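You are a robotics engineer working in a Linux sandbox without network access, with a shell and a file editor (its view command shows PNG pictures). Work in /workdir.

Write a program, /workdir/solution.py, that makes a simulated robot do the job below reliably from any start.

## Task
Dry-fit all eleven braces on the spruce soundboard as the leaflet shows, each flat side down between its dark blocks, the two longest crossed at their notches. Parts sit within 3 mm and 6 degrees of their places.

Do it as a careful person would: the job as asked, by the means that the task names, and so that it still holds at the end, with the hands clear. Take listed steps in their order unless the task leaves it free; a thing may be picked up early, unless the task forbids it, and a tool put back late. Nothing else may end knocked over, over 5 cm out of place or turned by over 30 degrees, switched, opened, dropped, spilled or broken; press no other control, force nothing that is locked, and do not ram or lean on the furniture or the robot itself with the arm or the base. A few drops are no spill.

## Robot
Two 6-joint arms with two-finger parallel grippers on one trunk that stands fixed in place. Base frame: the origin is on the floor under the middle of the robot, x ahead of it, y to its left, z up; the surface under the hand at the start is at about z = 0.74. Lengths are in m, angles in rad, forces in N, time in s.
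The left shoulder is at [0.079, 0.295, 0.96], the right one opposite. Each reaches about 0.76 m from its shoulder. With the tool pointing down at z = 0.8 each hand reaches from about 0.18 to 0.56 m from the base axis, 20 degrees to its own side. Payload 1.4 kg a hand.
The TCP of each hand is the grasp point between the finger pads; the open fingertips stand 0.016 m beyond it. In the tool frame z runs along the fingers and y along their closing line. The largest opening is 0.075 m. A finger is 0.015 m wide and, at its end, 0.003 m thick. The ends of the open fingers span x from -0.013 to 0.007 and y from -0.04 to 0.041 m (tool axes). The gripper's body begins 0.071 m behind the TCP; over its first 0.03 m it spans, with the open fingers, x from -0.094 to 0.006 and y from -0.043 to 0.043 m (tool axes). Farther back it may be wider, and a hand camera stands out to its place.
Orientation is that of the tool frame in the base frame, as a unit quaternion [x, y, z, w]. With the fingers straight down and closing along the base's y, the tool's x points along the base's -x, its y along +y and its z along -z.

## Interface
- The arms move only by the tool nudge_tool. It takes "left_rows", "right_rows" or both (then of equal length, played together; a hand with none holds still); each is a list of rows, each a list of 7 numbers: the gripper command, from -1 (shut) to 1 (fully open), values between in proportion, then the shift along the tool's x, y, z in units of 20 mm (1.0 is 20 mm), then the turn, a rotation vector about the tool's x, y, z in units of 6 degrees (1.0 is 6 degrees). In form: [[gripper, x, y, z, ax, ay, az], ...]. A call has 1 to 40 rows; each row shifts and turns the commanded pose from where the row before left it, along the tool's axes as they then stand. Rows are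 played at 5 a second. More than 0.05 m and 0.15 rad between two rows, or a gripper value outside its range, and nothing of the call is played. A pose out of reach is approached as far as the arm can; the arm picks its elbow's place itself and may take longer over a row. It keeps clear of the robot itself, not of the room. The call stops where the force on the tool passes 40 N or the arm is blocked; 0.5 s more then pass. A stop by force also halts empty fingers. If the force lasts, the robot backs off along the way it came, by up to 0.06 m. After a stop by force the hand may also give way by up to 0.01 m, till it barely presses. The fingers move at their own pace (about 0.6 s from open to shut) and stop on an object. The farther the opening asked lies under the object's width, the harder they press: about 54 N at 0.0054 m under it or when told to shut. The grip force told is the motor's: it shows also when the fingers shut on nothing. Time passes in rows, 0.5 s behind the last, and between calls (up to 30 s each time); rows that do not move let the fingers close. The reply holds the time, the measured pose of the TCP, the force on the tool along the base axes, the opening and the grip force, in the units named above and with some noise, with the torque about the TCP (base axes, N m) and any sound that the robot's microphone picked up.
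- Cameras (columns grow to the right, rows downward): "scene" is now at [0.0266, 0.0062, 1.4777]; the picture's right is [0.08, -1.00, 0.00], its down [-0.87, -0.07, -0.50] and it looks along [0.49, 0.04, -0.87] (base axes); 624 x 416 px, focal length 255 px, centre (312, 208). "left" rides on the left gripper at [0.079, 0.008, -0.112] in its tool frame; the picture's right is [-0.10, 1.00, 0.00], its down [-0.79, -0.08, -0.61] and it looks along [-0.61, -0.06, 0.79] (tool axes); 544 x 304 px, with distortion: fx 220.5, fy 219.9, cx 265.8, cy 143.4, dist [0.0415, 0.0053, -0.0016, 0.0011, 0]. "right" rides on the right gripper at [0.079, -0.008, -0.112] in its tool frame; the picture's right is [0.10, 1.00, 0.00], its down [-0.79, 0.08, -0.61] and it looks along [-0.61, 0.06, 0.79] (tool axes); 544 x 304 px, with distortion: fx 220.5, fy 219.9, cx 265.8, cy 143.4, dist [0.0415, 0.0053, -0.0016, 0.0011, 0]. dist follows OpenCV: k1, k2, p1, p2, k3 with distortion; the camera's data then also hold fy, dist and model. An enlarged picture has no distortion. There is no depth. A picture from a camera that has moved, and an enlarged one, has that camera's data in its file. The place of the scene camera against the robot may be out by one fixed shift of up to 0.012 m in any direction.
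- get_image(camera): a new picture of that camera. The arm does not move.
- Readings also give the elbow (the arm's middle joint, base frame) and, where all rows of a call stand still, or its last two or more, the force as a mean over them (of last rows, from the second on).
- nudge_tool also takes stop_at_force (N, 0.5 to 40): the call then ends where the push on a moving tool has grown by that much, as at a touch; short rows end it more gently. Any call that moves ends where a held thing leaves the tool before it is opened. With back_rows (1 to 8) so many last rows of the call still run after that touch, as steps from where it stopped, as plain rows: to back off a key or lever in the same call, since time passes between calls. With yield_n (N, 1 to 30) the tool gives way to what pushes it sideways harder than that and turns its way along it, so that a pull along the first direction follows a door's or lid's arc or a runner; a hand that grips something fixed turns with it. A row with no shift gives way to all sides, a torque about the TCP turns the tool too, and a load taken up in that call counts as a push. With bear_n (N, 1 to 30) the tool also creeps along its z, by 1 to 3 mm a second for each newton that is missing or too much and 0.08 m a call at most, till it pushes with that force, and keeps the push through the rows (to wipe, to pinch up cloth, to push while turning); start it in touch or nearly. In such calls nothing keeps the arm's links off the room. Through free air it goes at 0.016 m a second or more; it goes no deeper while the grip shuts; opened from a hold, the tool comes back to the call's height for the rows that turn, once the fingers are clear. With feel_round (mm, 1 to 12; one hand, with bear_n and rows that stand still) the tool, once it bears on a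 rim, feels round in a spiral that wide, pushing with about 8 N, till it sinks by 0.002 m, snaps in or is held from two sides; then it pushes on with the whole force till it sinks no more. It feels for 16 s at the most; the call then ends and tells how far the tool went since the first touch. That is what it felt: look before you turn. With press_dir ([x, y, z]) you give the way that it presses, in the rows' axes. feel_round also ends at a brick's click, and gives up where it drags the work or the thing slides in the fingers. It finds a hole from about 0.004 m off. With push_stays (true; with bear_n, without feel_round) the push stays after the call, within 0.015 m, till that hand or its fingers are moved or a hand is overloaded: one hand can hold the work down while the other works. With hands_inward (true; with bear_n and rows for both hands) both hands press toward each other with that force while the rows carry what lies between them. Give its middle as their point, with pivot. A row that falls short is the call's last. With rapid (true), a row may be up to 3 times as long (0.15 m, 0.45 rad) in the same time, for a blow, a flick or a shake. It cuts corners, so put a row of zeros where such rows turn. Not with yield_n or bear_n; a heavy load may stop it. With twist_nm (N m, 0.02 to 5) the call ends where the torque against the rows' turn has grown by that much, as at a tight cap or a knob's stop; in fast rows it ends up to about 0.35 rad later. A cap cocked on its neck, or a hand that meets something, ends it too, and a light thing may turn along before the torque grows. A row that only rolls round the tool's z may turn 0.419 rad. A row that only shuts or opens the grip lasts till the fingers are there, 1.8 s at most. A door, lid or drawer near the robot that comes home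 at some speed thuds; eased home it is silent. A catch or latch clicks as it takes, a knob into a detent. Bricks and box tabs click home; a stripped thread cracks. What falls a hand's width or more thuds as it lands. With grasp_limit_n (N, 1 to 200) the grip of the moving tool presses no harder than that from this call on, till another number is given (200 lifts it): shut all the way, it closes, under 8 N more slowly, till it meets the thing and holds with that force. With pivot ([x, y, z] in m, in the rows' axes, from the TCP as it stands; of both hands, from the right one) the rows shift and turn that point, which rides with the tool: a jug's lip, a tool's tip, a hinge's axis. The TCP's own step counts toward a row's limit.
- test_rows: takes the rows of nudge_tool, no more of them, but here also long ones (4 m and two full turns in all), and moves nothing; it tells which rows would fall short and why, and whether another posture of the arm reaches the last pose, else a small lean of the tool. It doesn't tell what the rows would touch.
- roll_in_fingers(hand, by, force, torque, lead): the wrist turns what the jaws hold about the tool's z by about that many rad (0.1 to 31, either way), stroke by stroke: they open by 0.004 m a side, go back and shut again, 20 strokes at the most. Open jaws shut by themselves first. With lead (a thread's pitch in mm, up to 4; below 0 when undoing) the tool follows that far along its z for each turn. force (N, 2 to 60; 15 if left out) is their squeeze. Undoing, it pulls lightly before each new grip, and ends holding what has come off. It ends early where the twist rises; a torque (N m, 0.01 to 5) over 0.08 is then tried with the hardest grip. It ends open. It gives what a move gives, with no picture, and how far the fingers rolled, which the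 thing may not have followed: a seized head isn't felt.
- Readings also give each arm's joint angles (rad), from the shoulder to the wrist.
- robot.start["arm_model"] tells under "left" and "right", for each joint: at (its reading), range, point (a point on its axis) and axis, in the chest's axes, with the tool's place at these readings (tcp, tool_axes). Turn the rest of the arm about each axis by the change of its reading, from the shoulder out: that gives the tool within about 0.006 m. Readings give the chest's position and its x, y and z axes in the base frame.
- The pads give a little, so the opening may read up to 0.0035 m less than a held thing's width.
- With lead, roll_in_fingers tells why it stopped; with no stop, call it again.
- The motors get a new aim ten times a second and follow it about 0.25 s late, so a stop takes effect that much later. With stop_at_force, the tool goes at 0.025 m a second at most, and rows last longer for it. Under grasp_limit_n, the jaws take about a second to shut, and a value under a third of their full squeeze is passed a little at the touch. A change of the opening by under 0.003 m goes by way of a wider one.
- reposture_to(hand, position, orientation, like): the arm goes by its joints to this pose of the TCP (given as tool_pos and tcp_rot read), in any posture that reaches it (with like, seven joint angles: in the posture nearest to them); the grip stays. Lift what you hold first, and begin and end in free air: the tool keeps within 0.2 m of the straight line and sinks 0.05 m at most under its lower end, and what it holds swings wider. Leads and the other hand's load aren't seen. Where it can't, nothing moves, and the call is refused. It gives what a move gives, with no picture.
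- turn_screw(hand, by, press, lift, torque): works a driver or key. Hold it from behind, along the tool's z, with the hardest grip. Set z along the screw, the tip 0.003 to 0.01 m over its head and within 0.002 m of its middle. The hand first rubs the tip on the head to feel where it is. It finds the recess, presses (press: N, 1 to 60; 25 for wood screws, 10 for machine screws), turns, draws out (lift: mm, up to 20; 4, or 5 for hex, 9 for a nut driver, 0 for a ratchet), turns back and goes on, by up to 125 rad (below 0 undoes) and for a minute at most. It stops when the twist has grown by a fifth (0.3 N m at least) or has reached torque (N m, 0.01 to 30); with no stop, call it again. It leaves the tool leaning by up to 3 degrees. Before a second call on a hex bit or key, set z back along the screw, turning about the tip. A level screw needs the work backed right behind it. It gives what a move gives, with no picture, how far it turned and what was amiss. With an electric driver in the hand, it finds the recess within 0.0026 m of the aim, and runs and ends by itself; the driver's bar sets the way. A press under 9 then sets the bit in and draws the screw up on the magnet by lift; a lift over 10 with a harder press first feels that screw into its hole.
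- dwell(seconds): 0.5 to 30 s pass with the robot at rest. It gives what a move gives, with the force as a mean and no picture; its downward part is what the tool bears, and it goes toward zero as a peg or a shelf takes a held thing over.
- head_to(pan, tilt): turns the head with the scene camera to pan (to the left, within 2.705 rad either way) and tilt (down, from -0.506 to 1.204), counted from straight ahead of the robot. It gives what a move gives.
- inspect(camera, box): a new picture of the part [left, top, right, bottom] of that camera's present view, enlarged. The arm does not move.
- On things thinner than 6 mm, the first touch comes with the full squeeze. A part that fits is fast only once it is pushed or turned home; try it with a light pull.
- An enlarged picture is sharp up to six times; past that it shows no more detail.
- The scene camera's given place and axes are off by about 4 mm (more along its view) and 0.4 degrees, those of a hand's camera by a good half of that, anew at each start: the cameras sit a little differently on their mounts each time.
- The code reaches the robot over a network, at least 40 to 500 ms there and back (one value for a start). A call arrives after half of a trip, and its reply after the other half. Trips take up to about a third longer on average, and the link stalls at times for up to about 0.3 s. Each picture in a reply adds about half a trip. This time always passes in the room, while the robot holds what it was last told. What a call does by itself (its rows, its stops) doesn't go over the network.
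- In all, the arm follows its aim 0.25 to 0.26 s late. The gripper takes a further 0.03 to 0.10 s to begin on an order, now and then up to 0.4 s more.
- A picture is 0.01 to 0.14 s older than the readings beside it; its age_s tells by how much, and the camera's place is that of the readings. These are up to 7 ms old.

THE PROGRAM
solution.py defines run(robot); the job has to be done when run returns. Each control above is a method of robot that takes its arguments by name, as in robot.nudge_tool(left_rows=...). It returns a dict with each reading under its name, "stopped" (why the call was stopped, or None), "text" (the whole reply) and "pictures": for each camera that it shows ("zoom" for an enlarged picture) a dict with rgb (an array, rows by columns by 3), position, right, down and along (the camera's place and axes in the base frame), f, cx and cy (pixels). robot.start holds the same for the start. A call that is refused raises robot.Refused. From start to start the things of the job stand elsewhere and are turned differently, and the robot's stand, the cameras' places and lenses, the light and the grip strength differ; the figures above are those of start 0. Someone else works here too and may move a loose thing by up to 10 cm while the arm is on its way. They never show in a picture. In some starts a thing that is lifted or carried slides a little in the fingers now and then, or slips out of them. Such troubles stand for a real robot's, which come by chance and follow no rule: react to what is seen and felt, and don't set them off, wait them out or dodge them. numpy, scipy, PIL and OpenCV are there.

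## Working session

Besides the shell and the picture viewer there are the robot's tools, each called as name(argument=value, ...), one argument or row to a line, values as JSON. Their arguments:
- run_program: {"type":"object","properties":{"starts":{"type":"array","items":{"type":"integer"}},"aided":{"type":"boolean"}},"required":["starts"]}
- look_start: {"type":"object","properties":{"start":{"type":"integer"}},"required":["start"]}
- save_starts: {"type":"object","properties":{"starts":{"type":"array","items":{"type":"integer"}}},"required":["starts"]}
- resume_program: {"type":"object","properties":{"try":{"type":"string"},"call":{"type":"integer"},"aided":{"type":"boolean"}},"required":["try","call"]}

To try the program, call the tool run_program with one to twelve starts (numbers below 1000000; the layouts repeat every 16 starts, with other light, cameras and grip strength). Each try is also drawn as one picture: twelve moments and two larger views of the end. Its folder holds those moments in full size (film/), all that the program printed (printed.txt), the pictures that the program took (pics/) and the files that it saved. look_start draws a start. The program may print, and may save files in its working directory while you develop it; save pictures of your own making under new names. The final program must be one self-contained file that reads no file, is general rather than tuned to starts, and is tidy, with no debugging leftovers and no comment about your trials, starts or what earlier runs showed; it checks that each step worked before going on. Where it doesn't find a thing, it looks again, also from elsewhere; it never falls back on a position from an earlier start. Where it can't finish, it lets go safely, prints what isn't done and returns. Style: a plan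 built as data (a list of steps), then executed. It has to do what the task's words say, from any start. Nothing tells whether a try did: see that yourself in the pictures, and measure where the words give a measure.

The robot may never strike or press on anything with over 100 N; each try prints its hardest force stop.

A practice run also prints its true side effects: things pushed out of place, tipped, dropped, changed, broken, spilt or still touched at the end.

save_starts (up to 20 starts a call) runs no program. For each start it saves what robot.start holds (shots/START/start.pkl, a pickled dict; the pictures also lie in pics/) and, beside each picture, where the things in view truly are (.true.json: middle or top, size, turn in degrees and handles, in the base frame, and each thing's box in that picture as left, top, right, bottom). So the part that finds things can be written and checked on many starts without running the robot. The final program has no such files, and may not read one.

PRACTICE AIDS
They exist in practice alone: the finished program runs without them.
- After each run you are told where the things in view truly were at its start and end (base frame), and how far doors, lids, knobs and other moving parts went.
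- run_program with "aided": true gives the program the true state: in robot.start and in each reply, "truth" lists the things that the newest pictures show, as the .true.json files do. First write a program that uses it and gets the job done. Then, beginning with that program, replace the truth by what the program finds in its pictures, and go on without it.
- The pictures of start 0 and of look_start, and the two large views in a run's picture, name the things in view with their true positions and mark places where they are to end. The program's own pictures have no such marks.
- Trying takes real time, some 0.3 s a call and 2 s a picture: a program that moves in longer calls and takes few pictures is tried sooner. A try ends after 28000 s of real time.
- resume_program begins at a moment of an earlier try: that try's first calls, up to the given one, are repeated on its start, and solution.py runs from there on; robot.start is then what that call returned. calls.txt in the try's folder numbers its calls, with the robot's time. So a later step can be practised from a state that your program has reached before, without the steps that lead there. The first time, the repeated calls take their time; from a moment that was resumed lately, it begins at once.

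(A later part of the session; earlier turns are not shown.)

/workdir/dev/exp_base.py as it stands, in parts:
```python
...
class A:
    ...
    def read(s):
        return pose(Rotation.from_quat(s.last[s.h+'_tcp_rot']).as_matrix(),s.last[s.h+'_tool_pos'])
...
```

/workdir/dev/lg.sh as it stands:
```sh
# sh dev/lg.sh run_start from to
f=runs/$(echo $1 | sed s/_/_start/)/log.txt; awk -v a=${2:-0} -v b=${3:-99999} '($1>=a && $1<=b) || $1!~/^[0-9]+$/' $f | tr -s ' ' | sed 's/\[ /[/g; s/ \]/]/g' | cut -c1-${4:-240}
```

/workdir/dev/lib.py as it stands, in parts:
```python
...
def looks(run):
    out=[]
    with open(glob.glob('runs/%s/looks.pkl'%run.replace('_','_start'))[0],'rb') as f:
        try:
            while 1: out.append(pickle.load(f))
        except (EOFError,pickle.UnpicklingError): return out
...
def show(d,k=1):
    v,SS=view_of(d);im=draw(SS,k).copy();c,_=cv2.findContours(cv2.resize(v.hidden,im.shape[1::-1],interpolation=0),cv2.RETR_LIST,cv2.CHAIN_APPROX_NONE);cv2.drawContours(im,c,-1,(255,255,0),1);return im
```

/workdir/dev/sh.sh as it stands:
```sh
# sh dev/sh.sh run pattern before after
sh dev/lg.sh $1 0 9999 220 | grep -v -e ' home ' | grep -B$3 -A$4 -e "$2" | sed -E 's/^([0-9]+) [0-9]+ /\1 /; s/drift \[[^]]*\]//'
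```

```bash
cd /workdir && cat src/c_shapes.py; sed -n '/^class Relief/,/^class Bench/p' src/d_survey.py | grep -n -A22 -e 'class Brace' -e 'def likeness' -e 'def resting_body' | head -90
```

```text
# ---------------------------------------------------------------- the kit

MM = 0.001
TABLE_Z, TRAY_Z, SOUNDBOARD_Z = 0.74, 0.75, 0.76
BLOCK_HEIGHT = 4.8 * MM


def warmth(colours):
    """How far a colour lies toward orange: more on the braces than on the spruce, least on mat and trays."""
    return np.log((colours[..., 0] + 6) / (colours[..., 2] + 6))


class BraceShape(Shape):
    """One kind of brace, given in mm. Its origin is the middle of its flat side; x points to the notch's end."""
    END, NOTCH_AT, NOTCH_WIDTH = 6.5, 118, 9.2

    def __init__(self, name, length, width, height, taper, notch=None):
        self.name, self.notched = name, notch is not None
        self.length, self.width, self.height = length * MM, width * MM, height * MM
        stations = [(0, 0, self.END), (0.4 * taper, 0, self.END + 0.62 * (height - self.END)), (taper, 0, height)]
        if notch:
            near, far = self.NOTCH_AT - self.NOTCH_WIDTH / 2, self.NOTCH_AT + self.NOTCH_WIDTH / 2
            stations += [(near, 0, height), (near + 0.01, *notch), (far - 0.01, *notch), (far, 0, height),
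                         (148, 0, height), (189.5, 0, 11), (235, 0, 14.8), (length - 20, 0, 11), (length, 0, self.END)]
        else:
            stations += [(length - x, low, high) for x, low, high in stations[::-1]]
        sections, half = [], width / 2
        for x, low, high in stations[::-1]:
            cut = 0.01 if (low, high) == notch and high < height else min(0.27 * width, 2.1)
            outline = [(-half, low), (half, low), (half, high - 1.2 * cut), (half - cut, high), (cut - half, high),
                       (-half, high - 1.2 * cut)]
            sections.append([[length / 2 - x, y, z] for y, z in outline])
        self.sections = np.array(sections) * MM
        self.corners = self.sections.reshape(-1, 3)
        super().__init__([self.sections[i:i + 2].reshape(-1, 3) for i in range(len(sections) - 1)],
                         loft_edges(self.sections, 2 * MM))
        self.sawn = np.abs(self.edges[:, 2:, 0]).max(1) > 0.9  # The edges of the ends and of the notch's walls.
        self.weights[~self.sawn] = 0.15  # Points along one long edge share their errors.
        self.middle = np.array([0, 0, self.height / 2])
        self.ends = np.array([[-self.length / 2, 0, 0], [self.length / 2, 0, 0]])
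        self.notch = self.length / 2 - self.NOTCH_AT * MM if notch else np.inf
        self.marks = np.vstack([self.ends] + [self.notch * EX for _ in range(self.notched)])
        along = np.linspace(-1, 1, 40) * (self.length / 2 - MM)
        self.middles = np.column_stack([along, 0 * along, self.top(along) / 2])

    def top(self, x):
        return np.interp(x, self.sections[:, 3, 0], self.sections[:, 3, 2])

    def across(self, quarter):
        """How wide and how high it is when rolled by so many quarter turns."""
        return (self.height, self.width) if quarter % 2 else (self.width, self.height)

    def rolled(self, quarter):
        """Its pose, when rolled so, against the middle of the face that it then lies on."""
        R = rot(quarter * math.pi / 2 * EX)
        return pose(R, EZ * self.across(quarter)[1] / 2 - R @ self.middle)

    def ways_to_lie(self):
        """Quarter turns of roll, turn end for end, and how much less likely that is than standing."""
        return [(quarter, turn, doubt) for quarter, doubt in ((0, 0), (1, 0.02), (3, 0.02), (2, 0.04))
                for turn in ((0, math.pi) if self.notched else (0,))]

    def footing(self, T):
        """The frame of the face that it lies on at the pose T, and the quarter turns of its roll."""
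        quarter = round(math.atan2(T[2, 1], T[2, 2]) / (math.pi / 2)) % 4
        return T @ inv(self.rolled(quarter)), quarter

    @staticmethod
    def blobs(view):
        warm = warmth(view.rgb) * np.clip(view.rgb[..., 0] / 90, 0, 1)
        return blurred(warm, 2.5) - blurred(warm, 14)

    def shows(self, faces, facing):
        """Sawn faces lie in the shade, so only their upper edges show well."""
        return np.where(self.sawn, (facing > 0) & (faces[:, 0, 2] > 0.5), facing == 1)

    @staticmethod
    def edge_strength(colours, lit, crease):
        change = np.linalg.norm(colours[:, 4:-2] - colours[:, 2:-4], axis=-1)
        warm = warmth(colours)
        contrast = (colours[:, :-6, 0] + 6) / (colours[:, 6:, 0] + 6)
        warmer = (warm[:, :-6] > warm[:, 6:] + 0.05) & (contrast > 0.65 * lit) & ~crease
        brighter = contrast > np.where(crease, 1.12, 1.4)
        return np.where(warmer | brighter & lit, change / 12, brighter * 0.5 * change / (change + 30)) * (warm[:, :-6] > 0.5)


LONG_CROSS = BraceShape("long cross brace", 308, 8, 16, 46, notch=(0, 8))
SHORT_CROSS = BraceShape("short cross brace", 290, 8, 16, 46, notch=(8.4, 16))
NECK_GRAFT = BraceShape("flat neck graft", 124, 15, 9, 20)
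SHOULDER_BAR = BraceShape("thick shoulder bar", 196, 12, 17, 40)
LONG_TONE = BraceShape("long tone bar", 170, 7, 15, 51)
MEDIUM_TONE = BraceShape("medium tone bar", 144, 7, 14, 43.2)
SHORT_TONE = BraceShape("short tone bar", 106, 7, 13, 31.8)
LONG_FINGER = BraceShape("long finger brace", 62, 6, 12, 18.6)
SHORT_FINGER = BraceShape("short finger brace", 47, 6, 12, 14.1)


class Slot:
    """A brace's place on the soundboard, given in mm and degrees from the board's middle; y points to the neck."""

    def __init__(self, shape, x, y, angle):
        self.shape = shape
        self.local = pose(rot(angle * DEG * EZ), (x * MM, y * MM, 0))

    def seats(self, soundboard):
        """The poses in which a brace sits here: one without a notch fits either way round."""
        turns = (0,) if self.shape.notched else (0, math.pi)
        return [soundboard @ self.local @ pose(rot(turn * EZ)) for turn in turns]

    def blocks(self):
        """The sections of the dark blocks round the slot's ends. A finger brace's inner end has no end block."""
        outline = np.array([(0, 0), (4.5, 0), (4.5, 4.8), (1.6, 4.8), (0, 2.9)]) * MM
        finger = self.shape in (LONG_FINGER, SHORT_FINGER)
        reach, half = self.shape.length / 2, self.shape.width / 2 + (0.8 if finger else 0.55) * MM
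        placed = []
        for end in (-1, 1):
            inner, outer = (-12.6 * MM, -3.5 * MM) if finger and end < 0 else (-9.4 * MM, 5.2 * MM)
            if outer > 0:
                placed.append((-end * 90, (end * (reach + 0.8 * MM), 0, 0), 2 * half))
            for side in (-1, 1):
                placed.append((90 - side * 90, (end * (reach + (inner + outer) / 2), side * half, 0), outer - inner))
        return [apply(self.local @ pose(rot(angle * DEG * EZ), at), prism(outline, length))
                for angle, at, length in placed]


LEAFLET_ORDER = [
    Slot(LONG_CROSS, -25.47, -17.03, 45), Slot(SHORT_CROSS, 19.11, -10.70, 135),
    Slot(NECK_GRAFT, 0, 188.68, 0), Slot(SHOULDER_BAR, 0, 148.60, 0),
    Slot(LONG_TONE, -8.03, -112.70, 8), Slot(MEDIUM_TONE, 20.00, -149.76, 8), Slot(SHORT_TONE, 19.00, -185.79, 8),
    Slot(LONG_FINGER, 74.65, -16.11, 45), Slot(LONG_FINGER, -74.65, -16.11, 135),
    Slot(SHORT_FINGER, 104.04, -56.10, 45), Slot(SHORT_FINGER, -104.04, -56.10, 135),
]


class BlocksShape(Shape):
    """The dark blocks, by which the soundboard is known."""
    SMEAR = (0,)

    def __init__(self):
        blocks = [block for slot in LEAFLET_ORDER for block in slot.blocks()]
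        super().__init__([block.reshape(-1, 3) for block in blocks],
                         np.vstack([loft_edges(block, 2.5 * MM) for block in blocks]))
        self.middles = np.array([solid.mean(0) for solid in self.solids])

    @staticmethod
    def blobs(view):
        red, green = view.rgb[..., 0], view.rgb[..., 1]
        around = cv2.morphologyEx(green, cv2.MORPH_CLOSE, np.ones((21, 21)))
        dark = (green < 0.55 * around) & (around > 50) & (red > 1.2 * green) & (view.hidden == 0)
        return blurred(dark, 2.5) - blurred(dark, 10)

    @staticmethod
    def edge_strength(colours, lit, crease):
        green = colours[..., 1]
        rise = (green[:, 4:-2] - green[:, 2:-4]) / (0.12 * (green.max(1, keepdims=True) + 10))
        return rise * (green[:, :-6] < 0.75 * green[:, 6:])


class FeltShape(Shape):
    """The felt of a brace board (a tray, for short), inside its wooden rim."""
    HALF, RIM = np.array([156, 69, 0]) * MM, np.array([4, 4, 0]) * MM

    def __init__(self):
        x, y, _ = self.HALF
        sections = prism([(-y, -0.1 * MM), (y, -0.1 * MM), (y, 0), (-y, 0)], 2 * x)
        super().__init__([sections.reshape(-1, 3)], loft_edges(sections, 4 * MM))

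    @staticmethod
    def edge_strength(colours, lit, crease):
        red, warm = colours[..., 0], warmth(colours)
        return (red[:, 4:-2] - red[:, 2:-4]) / 15 * (warm[:, 6:] > warm[:, :-6] + 0.1)


def pegs(holders):
    """The middles of a tray's pegs, for holders given as (brace, x, y) in mm."""
    return np.array([[x * MM + end * (shape.length / 2 - 9 * MM), y * MM + side * (shape.width / 2 + 3 * MM), 3.5 * MM]
                     for shape, x, y in holders for end in (-1, 1) for side in (-1, 1)])


def mirrored(half, z=0.0):
    """A closed outline on the soundboard from its one half, given in mm."""
    return np.array([(x, y, z) for x, y in half] + [(-x, y, z) for x, y in half[::-1]]) * MM


BLOCKS, FELT = BlocksShape(), FeltShape()
PEG_PATTERNS = [
    pegs([(LONG_CROSS, 0, -48), (SHOULDER_BAR, 52, 0), (SHORT_FINGER, -115, 0), (LONG_FINGER, -112, 48),
          (LONG_FINGER, -10, 48), (SHORT_TONE, 93, 48)]),
    pegs([(SHORT_CROSS, 0, 48), (LONG_TONE, 62, 0), (SHORT_FINGER, -105, 0), (NECK_GRAFT, -88, -48),
          (MEDIUM_TONE, 81, -48)]),
]
SOUNDBOARD_OUTLINE = mirrored([
    (42, 224), (77, 219), (98, 208), (114, 185), (120, 152), (117, 120), (109, 85), (105, 52), (110, 20), (125, -10),
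    (142, -40), (158, -80), (165, -120), (157, -155), (132, -188), (92, -210), (47, -221), (12, -225)])
BRIDGE_PLATE = mirrored([(41, -40), (77, -76)], z=2)
SOUNDHOLE = mirrored([(40 * math.sin(a), 88 + 40 * math.cos(a)) for a in np.linspace(0, math.pi, 13)], z=-2.5)
55:class Brace:
56-    """One brace and its pose, which is None while it is held or not found."""
57-
58-    def __init__(self, shape):
59-        self.shape, self.T, self.held = shape, None, False
60-        self.last_place = None
61-
62-    def solids(self):
63-        return [apply(self.T, solid) for solid in self.shape.solids]
64-
65-    def nearest_to(self, shape, T):
66-        """Where it comes nearest to a shape at the pose T, seen from above: the gap, and how much higher it is there."""
67-        apart = (apply(self.T, self.shape.middles)[:, None] - apply(T, shape.middles)).reshape(-1, 3)
68-        gaps = np.linalg.norm(apart[:, :2], axis=1) - (self.shape.width + shape.width) / 2
69-        return gaps.min(), apart[gaps.argmin(), 2]
70-
71-    def lies_on(self, other):
72-        gap, higher = self.nearest_to(other.shape, other.T)
73-        lapped = self.shape is SHORT_CROSS and other.shape is LONG_CROSS
74-        return gap < 0 and higher > (-3 * MM if lapped else 3 * MM)
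75-
76-
77:def resting_body(shape, T, shift=4 * MM, lift=MM):
78-    """A body for a brace that lies on something: free to slide and turn, less so to rise and tilt."""
79-    footing, quarter = shape.footing(T)
80-    spread = [shift, shift, lift, 30 * lift, 2 * lift / shape.length, 2 * shift / shape.length]
81-    return Body(shape.rolled(quarter), parent=Body(footing, spread))
82-
83-
84-def sits(shape, T, seat):
85-    """Whether a brace at the pose T stands upright with both ends down between the blocks of a seat."""
86-    misses = apply(inv(seat) @ T, shape.ends) - shape.ends
87-    return np.abs(misses).max() < 2.2 * MM and T[2, 2] > math.cos(8 * DEG)
88-
89-
90:def likeness(sightings):
91-    """From 0 to 1: how closely a brace's outline was found, with extra weight on each of its ends."""
92-    close = np.concatenate([1 / (1 + (s.miss / 0.9) ** 2) for s in sightings])
93-    along = np.concatenate([s.points[:, 0] for s in sightings]) / (sightings[0].shape.length / 2)
94-    unseen = 0.3 * (sum(s.in_frame for s in sightings) - len(close))
95-    whole = (close.sum() + 0.3 * unseen) / (len(close) + unseen + 2)
96-    ends = [(close[end].sum() + 0.7 * whole) / (end.sum() + 1) for end in (along > 0.999, along < -0.999)]
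97-    return 0.7 * whole + 0.15 * sum(ends)
98-
99-
100-def on_table(shift, turn):
101-    """The spread of a thing that can only slide and turn on what it lies on."""
102-    return [shift, shift, 1e-5, 1e-5, 1e-5, turn]
103-
104-
105-def find_soundboard(view):
106-    """The soundboard's rough pose, from the pattern of its blocks."""
107-    grid = Grid(4 * MM)
108-    dark = grid.photo(view, blurred(BLOCKS.blobs(view), 4), SOUNDBOARD_Z + BLOCK_HEIGHT / 2)
109-    ends = np.vstack([apply(slot.local, slot.shape.ends) for slot in LEAFLET_ORDER])
110-    score, angle = grid.matches(np.minimum(dark, 0.12), ends, np.ones(len(ends)), np.arange(0, 360, 2.5) * DEG)
111-    body = Body(grid.peak(score, angle, SOUNDBOARD_Z), on_table(0.05, 0.2))
112-    hunt([Sighting(view, BLOCKS, body)], body, on_table(4 * MM, 0.02))
```

```bash
cd /workdir && sh dev/lg.sh 018_5 0 9999 170 | grep -A40 -m1 'NUDGE short' | grep -v -e home -e survey| sed -E 's/drift \[[^]]*\]//' | head -24; sh dev/lg.sh 018_5 0 9999 170 | grep -B3 'graft lies'| sed -E 's/drift \[[^]]*\]//';  sh dev/lg.sh 018_7 0 9999 170 | grep -B2 -e 'graft does' -e 'left the tool'| sed -E 's/drift \[[^]]*\]//'; sh dev/lg.sh 018_3 0 9999 170 | grep -B2 -e 'does not lie'| sed -E 's/drift \[[^]]*\]//'; sed -n '/^FINGER/,/^def limb/p' src/a_kin.py; grep -n -B3 -A12 'HAND_SOLIDS =' src/a_kin.py | head -5
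```

```text
 454 1062 == NUDGE short tone bar [0. -0. 11.5] [-58.3 -14.3 -0.3] tilt 53
 460 1086 examine 96%52,0%0,0%0 116/116 113/115 75/87 0.75 moved [-0.3 0.5 1.4 -0.1 -1.1] roll 2  TRUE d[11 4 0] t0(2)
 476 1124 == NUDGE short tone bar [-71.1 0.1 3.6] [19.9 -75.4 -1.1] tilt 52
 481 1143 examine 96%52,0%0,0%0 116/116 116/116 33/33 0.81 moved [0.4 -1.2 -0.9 1.1 1.1] roll 1  TRUE d[10 4 1] t0(4)
 498 1183 == NUDGE short tone bar [0. -0. 11.4] [-58.1 -15. -0.3] tilt 52
 503 1203 examine 97%67,0%0,0%0 116/116 116/118 88/88 0.90 moved [0.6 -0.7 -1.4 0.8 1.5] roll 2  TRUE d[10 4 2] t0(2)
 518 1237 == NUDGE short tone bar [0. -0.1 11.8] [-24.2 -6.1 -1.1] tilt 51
 523 1256 examine 97%67,0%0,0%0 116/116 116/118 81/81 0.88 moved [0.3 -0.3 -0.4 0.2 0.5] roll 0  TRUE d[10 4 2] t0(3)
 538 1287 == NUDGE short tone bar [-0. -0.1 11.9] [-24.2 -6. -1.2] tilt 51
 543 1307 examine 97%67,44%7,0%0 116/116 116/116 85/85 0.88 moved [0.2 0.1 0.1 0. -0.1] roll 1  TRUE d[10 4 2] t0(4)
 558 1338 == NUDGE short tone bar [-0. -0.1 11.8] [-24.2 -6. -1.5] tilt 51
 564 1363 examine 97%67,0%0,0%0 116/116 116/116 88/88 0.86 moved [0.3 -0.2 -0.2 0.4 -0.1] roll -0  TRUE d[9 4 2] t0(4)
 580 1399 == NUDGE short tone bar [0. -0.1 12.] [-24.2 -6.1 -1.5] tilt 52
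 585 1419 examine 96%51,82%9,0%0 114/116 110/116 59/78 0.80 moved [0.2 -2.5 -3.5 3.1 3.5] roll -92  TRUE d[9 4 2] t90(89)
 585 1419 SETBACK the short tone bar lies otherwise than it seemed
 589 1424 == NUDGE short tone bar [-0. -2.5 6.5] [-58.3 -14.2 -1.4] tilt 53
 594 1435 examine 96%51,0%0,0%0 31/33 114/114 88/106 0.88 moved [0.1 0.6 0.7 0.9 1.3] roll -4  TRUE d[10 4 1] t90(93)
 609 1470 == NUDGE short tone bar [-0. -2.5 6.5] [-58.4 -13.5 2.7] tilt 55
 614 1490 examine 96%50,85%69,0%0 114/116 115/116 116/118 0.91 moved [0.2 -1.3 -0.7 -2. -1.2] roll 2  TRUE d[9 4 2] t90(90)
 629 1525 == NUDGE short tone bar [0. -2.2 6.5] [-58.4 -13.8 0.5] tilt 53
 635 1549 examine 96%50,0%0,0%0 114/116 109/114 95/106 0.86 moved [-0.1 0.4 0.1 0.4 0.4] roll -2  TRUE d[10 4 2] t90(92)
 650 1583 == NUDGE short tone bar [0. -2.2 6.5] [-58.5 -13.3 2.1] tilt 54
 656 1606 examine 96%50,0%0,0%0 114/116 113/116 89/104 0.87 moved [-0.1 0.2 0. -0.3 -0.2] roll 2  TRUE d[9 4 2] t90(90)
 671 1640 == NUDGE short tone bar [-0. -1.9 6.5] [-58.5 -13.2 0.2] tilt 53
 221 548 survey XX......... board [0. 0. -0.1]
 221 548 == PICK flat neck graft R+3/14 q0 roll0 c0.3 [582.8 -333.6 740.]
 226 567 examine 0%0,82%488,0%0 126/140 129/140 114/114 0.87 moved [-0.9 2.8 0.4 15. 8.2] roll -168  TRUE d[10 3 -3] t16(168)
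 226 567 SETBACK the flat neck graft lies otherwise than it seemed
 230 572 == PICK flat neck graft R+20/14 q2 roll0 c1.2 [581.9 -332. 751.6]
 235 585 examine 0%0,0%0,0%0 136/138 136/138 97/97 0.93 moved [-1.4 -0.3 -0.2 6. 6.1] roll -177  TRUE d[9 3 0] t16(15)
 235 585 SETBACK the flat neck graft lies otherwise than it seemed
 218 531 survey XX......... board [-0. -0. -0.]
 218 531 == PICK flat neck graft R+0/27 q0 roll0 c0.6 [554.9 -441.6 740.3]
 223 553 SETBACK the flat neck graft does not lie where it was
--
 237 566 survey XX......... board [0. 0. -0.]
 237 566 == PICK flat neck graft R-10/37 q0 roll8 c1.2 [597.9 -472.7 740.4]
 242 590 SETBACK the flat neck graft does not lie where it was
--
 261 625 examine 0%0,0%0,44%399 138/138 137/138 55/113 0.69 moved [0.5 3.7 3.1 5. 4.] roll 2  TRUE d[-3 6 5] t0(2)
 267 642 home 4 [0.8 -1.2 4.8] [-0.7 1.1 1.3]
 268 644 TEXT nudge_tool stopped in row 3 (right hand): the held thing left the tool; the commanded pose is now the measured one
 268 644 SETBACK stopped in row 3 (right hand): the held thing left the tool; the commanded pose is now the measured one
 146 309 survey X.......... board [0. -0. 0.]
 146 309 == PICK short cross brace R-119/27 q0 roll0 c2.9 [556.3 -238.8 750.]
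 151 334 SETBACK the short cross brace does not lie where it was
FINGER = np.array([  # Outline of a pad in the tool's x and z, and the finger's thickness there.
    (0.007, -0.068, 0.024), (0.007, -0.030, 0.012), (0.007, -0.014, 0.006), (0.007, 0.0, 0.004),
    (0.007, 0.0135, 0.003), (0.005, 0.0155, 0.003), (-0.005, 0.0155, 0.003), (-0.007, 0.0135, 0.003),
    (-0.018, 0.0, 0.004), (-0.029, -0.014, 0.006), (-0.042, -0.030, 0.012), (-0.094, -0.062, 0.024)])
PAD = np.insert(FINGER[:, :2], 1, 0, axis=1)
PAD_POINT = np.array([0, 0, 0.010])  # Where the pads bear on a brace, in the tool's axes.
FINGERTIP = PAD[:, 2].max() * EZ


def box(low, high):
    return np.array([[x, y, z] for x in (low[0], high[0]) for y in (low[1], high[1]) for z in (low[2], high[2])])


def finger_solids(gap):
    """Both fingers as convex slices, in the tool's axes."""
    return [np.array([[x, side * (gap / 2 + outer * thick), z] for x, z, thick in FINGER[[i, i + 1, -2 - i, -1 - i]]
                      for outer in (0, 1)]) for i in range(len(FINGER) // 2 - 1) for side in (-1, 1)]


PALM = box((-0.096, -0.047, -0.135), (0.008, 0.047, -0.062))
HAND_CAMERA = apply(pose(rot(-0.66 * EY), (0.09, 0, -0.126)), box((-0.014, -0.022, -0.013), (0.014, 0.022, 0.013)))
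CAMERA_STALK = np.vstack([box((0, -0.016, -0.12), (0.008, 0.016, -0.085)), HAND_CAMERA[:4]])
WRIST = box((-0.079, -0.035, -0.2), (-0.009, 0.035, -0.135))
HAND_SOLIDS = [PALM, HAND_CAMERA, CAMERA_STALK, WRIST]


def off_trunk(poses):
    """For tool poses: how much nearer to the trunk's upper front edge the robot would let the hand come."""
    balls, radii = np.array([HAND_CAMERA.mean(0), (-0.036, 0, -0.09), (0, 0, 0)]), (0.010, 0.079, 0.037)
    centres = balls @ np.swapaxes(poses[..., :3, :3], -1, -2) + poses[..., None, :3, 3]
    return (np.linalg.norm(np.maximum(centres[..., ::2] - (0.157, 0.866), 0), axis=-1) - radii).min(-1)


def limb_solids(hand, q):
171-HAND_CAMERA = apply(pose(rot(-0.66 * EY), (0.09, 0, -0.126)), box((-0.014, -0.022, -0.013), (0.014, 0.022, 0.013)))
172-CAMERA_STALK = np.vstack([box((0, -0.016, -0.12), (0.008, 0.016, -0.085)), HAND_CAMERA[:4]])
173-WRIST = box((-0.079, -0.035, -0.2), (-0.009, 0.035, -0.135))
174:HAND_SOLIDS = [PALM, HAND_CAMERA, CAMERA_STALK, WRIST]
175-
```

```bash
cd /workdir && tail -8 runs/018_start11/calls.txt | cut -c1-260; python3 - <<'E'
exec(open('dev/lib.py').read())
L=looks('018_11');l=[l for l in L if l['tag']=='survey'][-1]
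im=show(l['views'][0]);print(im.shape);cv2.imwrite('dev/a.png',cv2.resize(im,None,fx=.6,fy=.6,interpolation=cv2.INTER_AREA))
E
```

```text
374 810.0 s nudge_tool
375 811.8 s nudge_tool
376 812.6 s nudge_tool
377 814.4 s nudge_tool
378 817.4 s nudge_tool
379 818.4 s nudge_tool
380 826.4 s nudge_tool
381 827.2 s reposture_to
(824, 2472, 3)
```

View /workdir/dev/a.png

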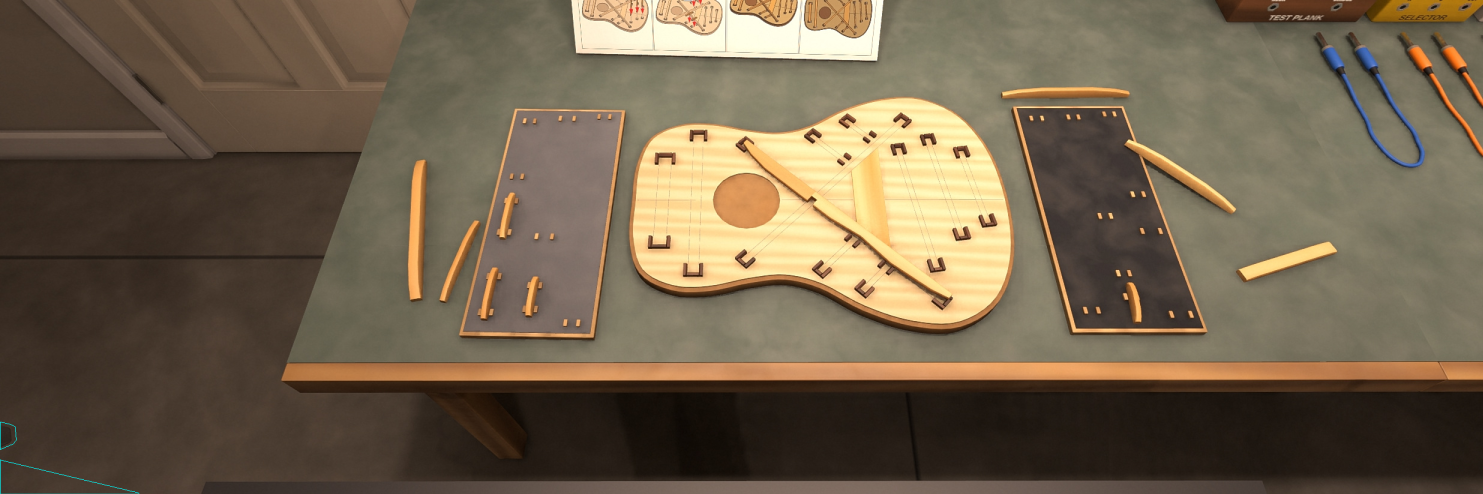

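```bash
cd /workdir && for s in 0 1 2 3 5 6 7 8 10 11 12 15; do sh dev/lg.sh 018_$s 0 9999 220 | grep -B1 -e ' SLID' -e UNSURE | grep -e inhand -e UNSURE | sed -E "s/^([0-9]+) [0-9]+ /$s:\1 /; s/ [0-9%,]+ / /; s/ends \[[^]]*\]//" | awk '/UNSURE/ || /slid/' | grep -E -e UNSURE -e 'slid \[[^]]*([4-9]|[0-9][0-9])\.[^]]*\]' ; done
```

```text
0:1022 inhand 56/57 125/140 271/286 0.81 slid [1. 0.1 0.7 -3.3 -5.6]  TRUE d[5 -6 1] t1(1)
 1107 inhand 93%301,85%63,80%234 33/40 0/0 0/0 0.26 slid [-1.5 -0. -0. 19.4 -13.4]  TRUE d[2 2 3] t0(32)
 1114 inhand 91%354,92%24,83%278 26/32 0/0 17/19 0.43 slid [7.5 -0.8 -0.8 -18. 14.1]  TRUE d[3 4 1] t1(1)
 1121 inhand 90%297,86%26,83%281 27/28 0/0 13/20 0.30 slid [4.1 0.1 0. 3.4 -1.4]  TRUE d[-1 1 2] t0(5)
 490 UNSURE 96%235,92%82,86%529 17/53 6/15 66/113 0.43 slid [0. 0. -0. -0. 0.]  TRUE d[-34 -2 0] t2(1)
 504 UNSURE 97%217,91%130,88%568 21/55 34/54 73/96 0.45 slid [0. 0. -0. -0. 0.]  TRUE d[3 -40 -1] t1(0)
 1398 UNSURE 91%383,87%318,90%292 29/29 30/30 12/60 0.51 slid [-0. -0. 0. -0. 0.]  TRUE d[6 0 0] t0(0)
 350 inhand 90%412,99%369,95%727 106/111 207/208 264/281 0.80 slid [3.4 -0.4 0.9 -37. 15.4]  TRUE d[5 0 0] t12(11)
 365 inhand 92%615,95%255,91%688 105/109 180/181 114/132 0.75 slid [2. 0. 0.6 -38.7 15.]  TRUE d[4 -1 1] t11(11)
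 719 inhand 98%272,97%129,91%581 44/75 33/33 73/94 0.62 slid [-1.7 0.5 0.6 -4.2 -3.3]  TRUE d[-4 3 1] t8(1)
 351 UNSURE 83%326,96%182,86%547 41/72 9/32 74/84 0.50 slid [-0. -0. 0. -0. 0.]  TRUE d[2 -4 -1] t0(1)
 323 UNSURE 9%495,84%255,93%656 61/64 20/156 162/183 0.43 slid [0. -0. 0. 0. -0.]  TRUE d[15 5 2] t1(1)
 416 UNSURE 12%423,98%183,92%661 68/73 43/129 180/212 0.50 slid [0. -0. 0. 0. -0.]  TRUE d[14 4 1] t2(1)
 506 UNSURE 20%398,94%156,92%655 69/71 18/132 179/197 0.54 slid [0. -0. 0. 0. -0.]  TRUE d[14 3 0] t2(1)
 1090 inhand 91%207,92%90,81%311 42/58 0/0 88/96 0.63 slid [-0.2 -0.1 -0.3 -4.8 -3.4]  TRUE d[12 3 1] t1(1)
 1513 inhand 94%216,86%207,81%269 20/24 0/0 17/31 0.42 slid [0.9 -0.2 -0.3 -6.3 2.8]  TRUE d[13 3 -1] t1(11)
 1591 inhand 96%203,86%129,82%223 19/19 0/0 18/24 0.48 slid [0.7 0.2 0.2 5.4 -2.9]  TRUE d[12 4 0] t10(10)
 660 inhand 93%174,97%521,93%396 65/71 151/180 175/177 0.75 slid [0. 1.2 -7.2 0.2 -0.8]  TRUE d[-2 4 1] t61(61)
 1577 inhand 92%169,90%222,69%277 0/0 12/18 24/31 0.60 slid [-0.1 0.4 0.4 9. -0.6]  TRUE d[0 5 4] t0(12)
 1583 inhand 90%227,94%285,67%256 11/18 19/30 28/38 0.54 slid [1.2 0.1 0.1 -7.2 1.]  TRUE d[-1 4 1] t1(2)
 1283 UNSURE 93%362,87%260,81%298 26/26 24/27 20/55 0.51 slid [0. 0. -0. 0. -0.]  TRUE d[5 6 0] t0(0)
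```

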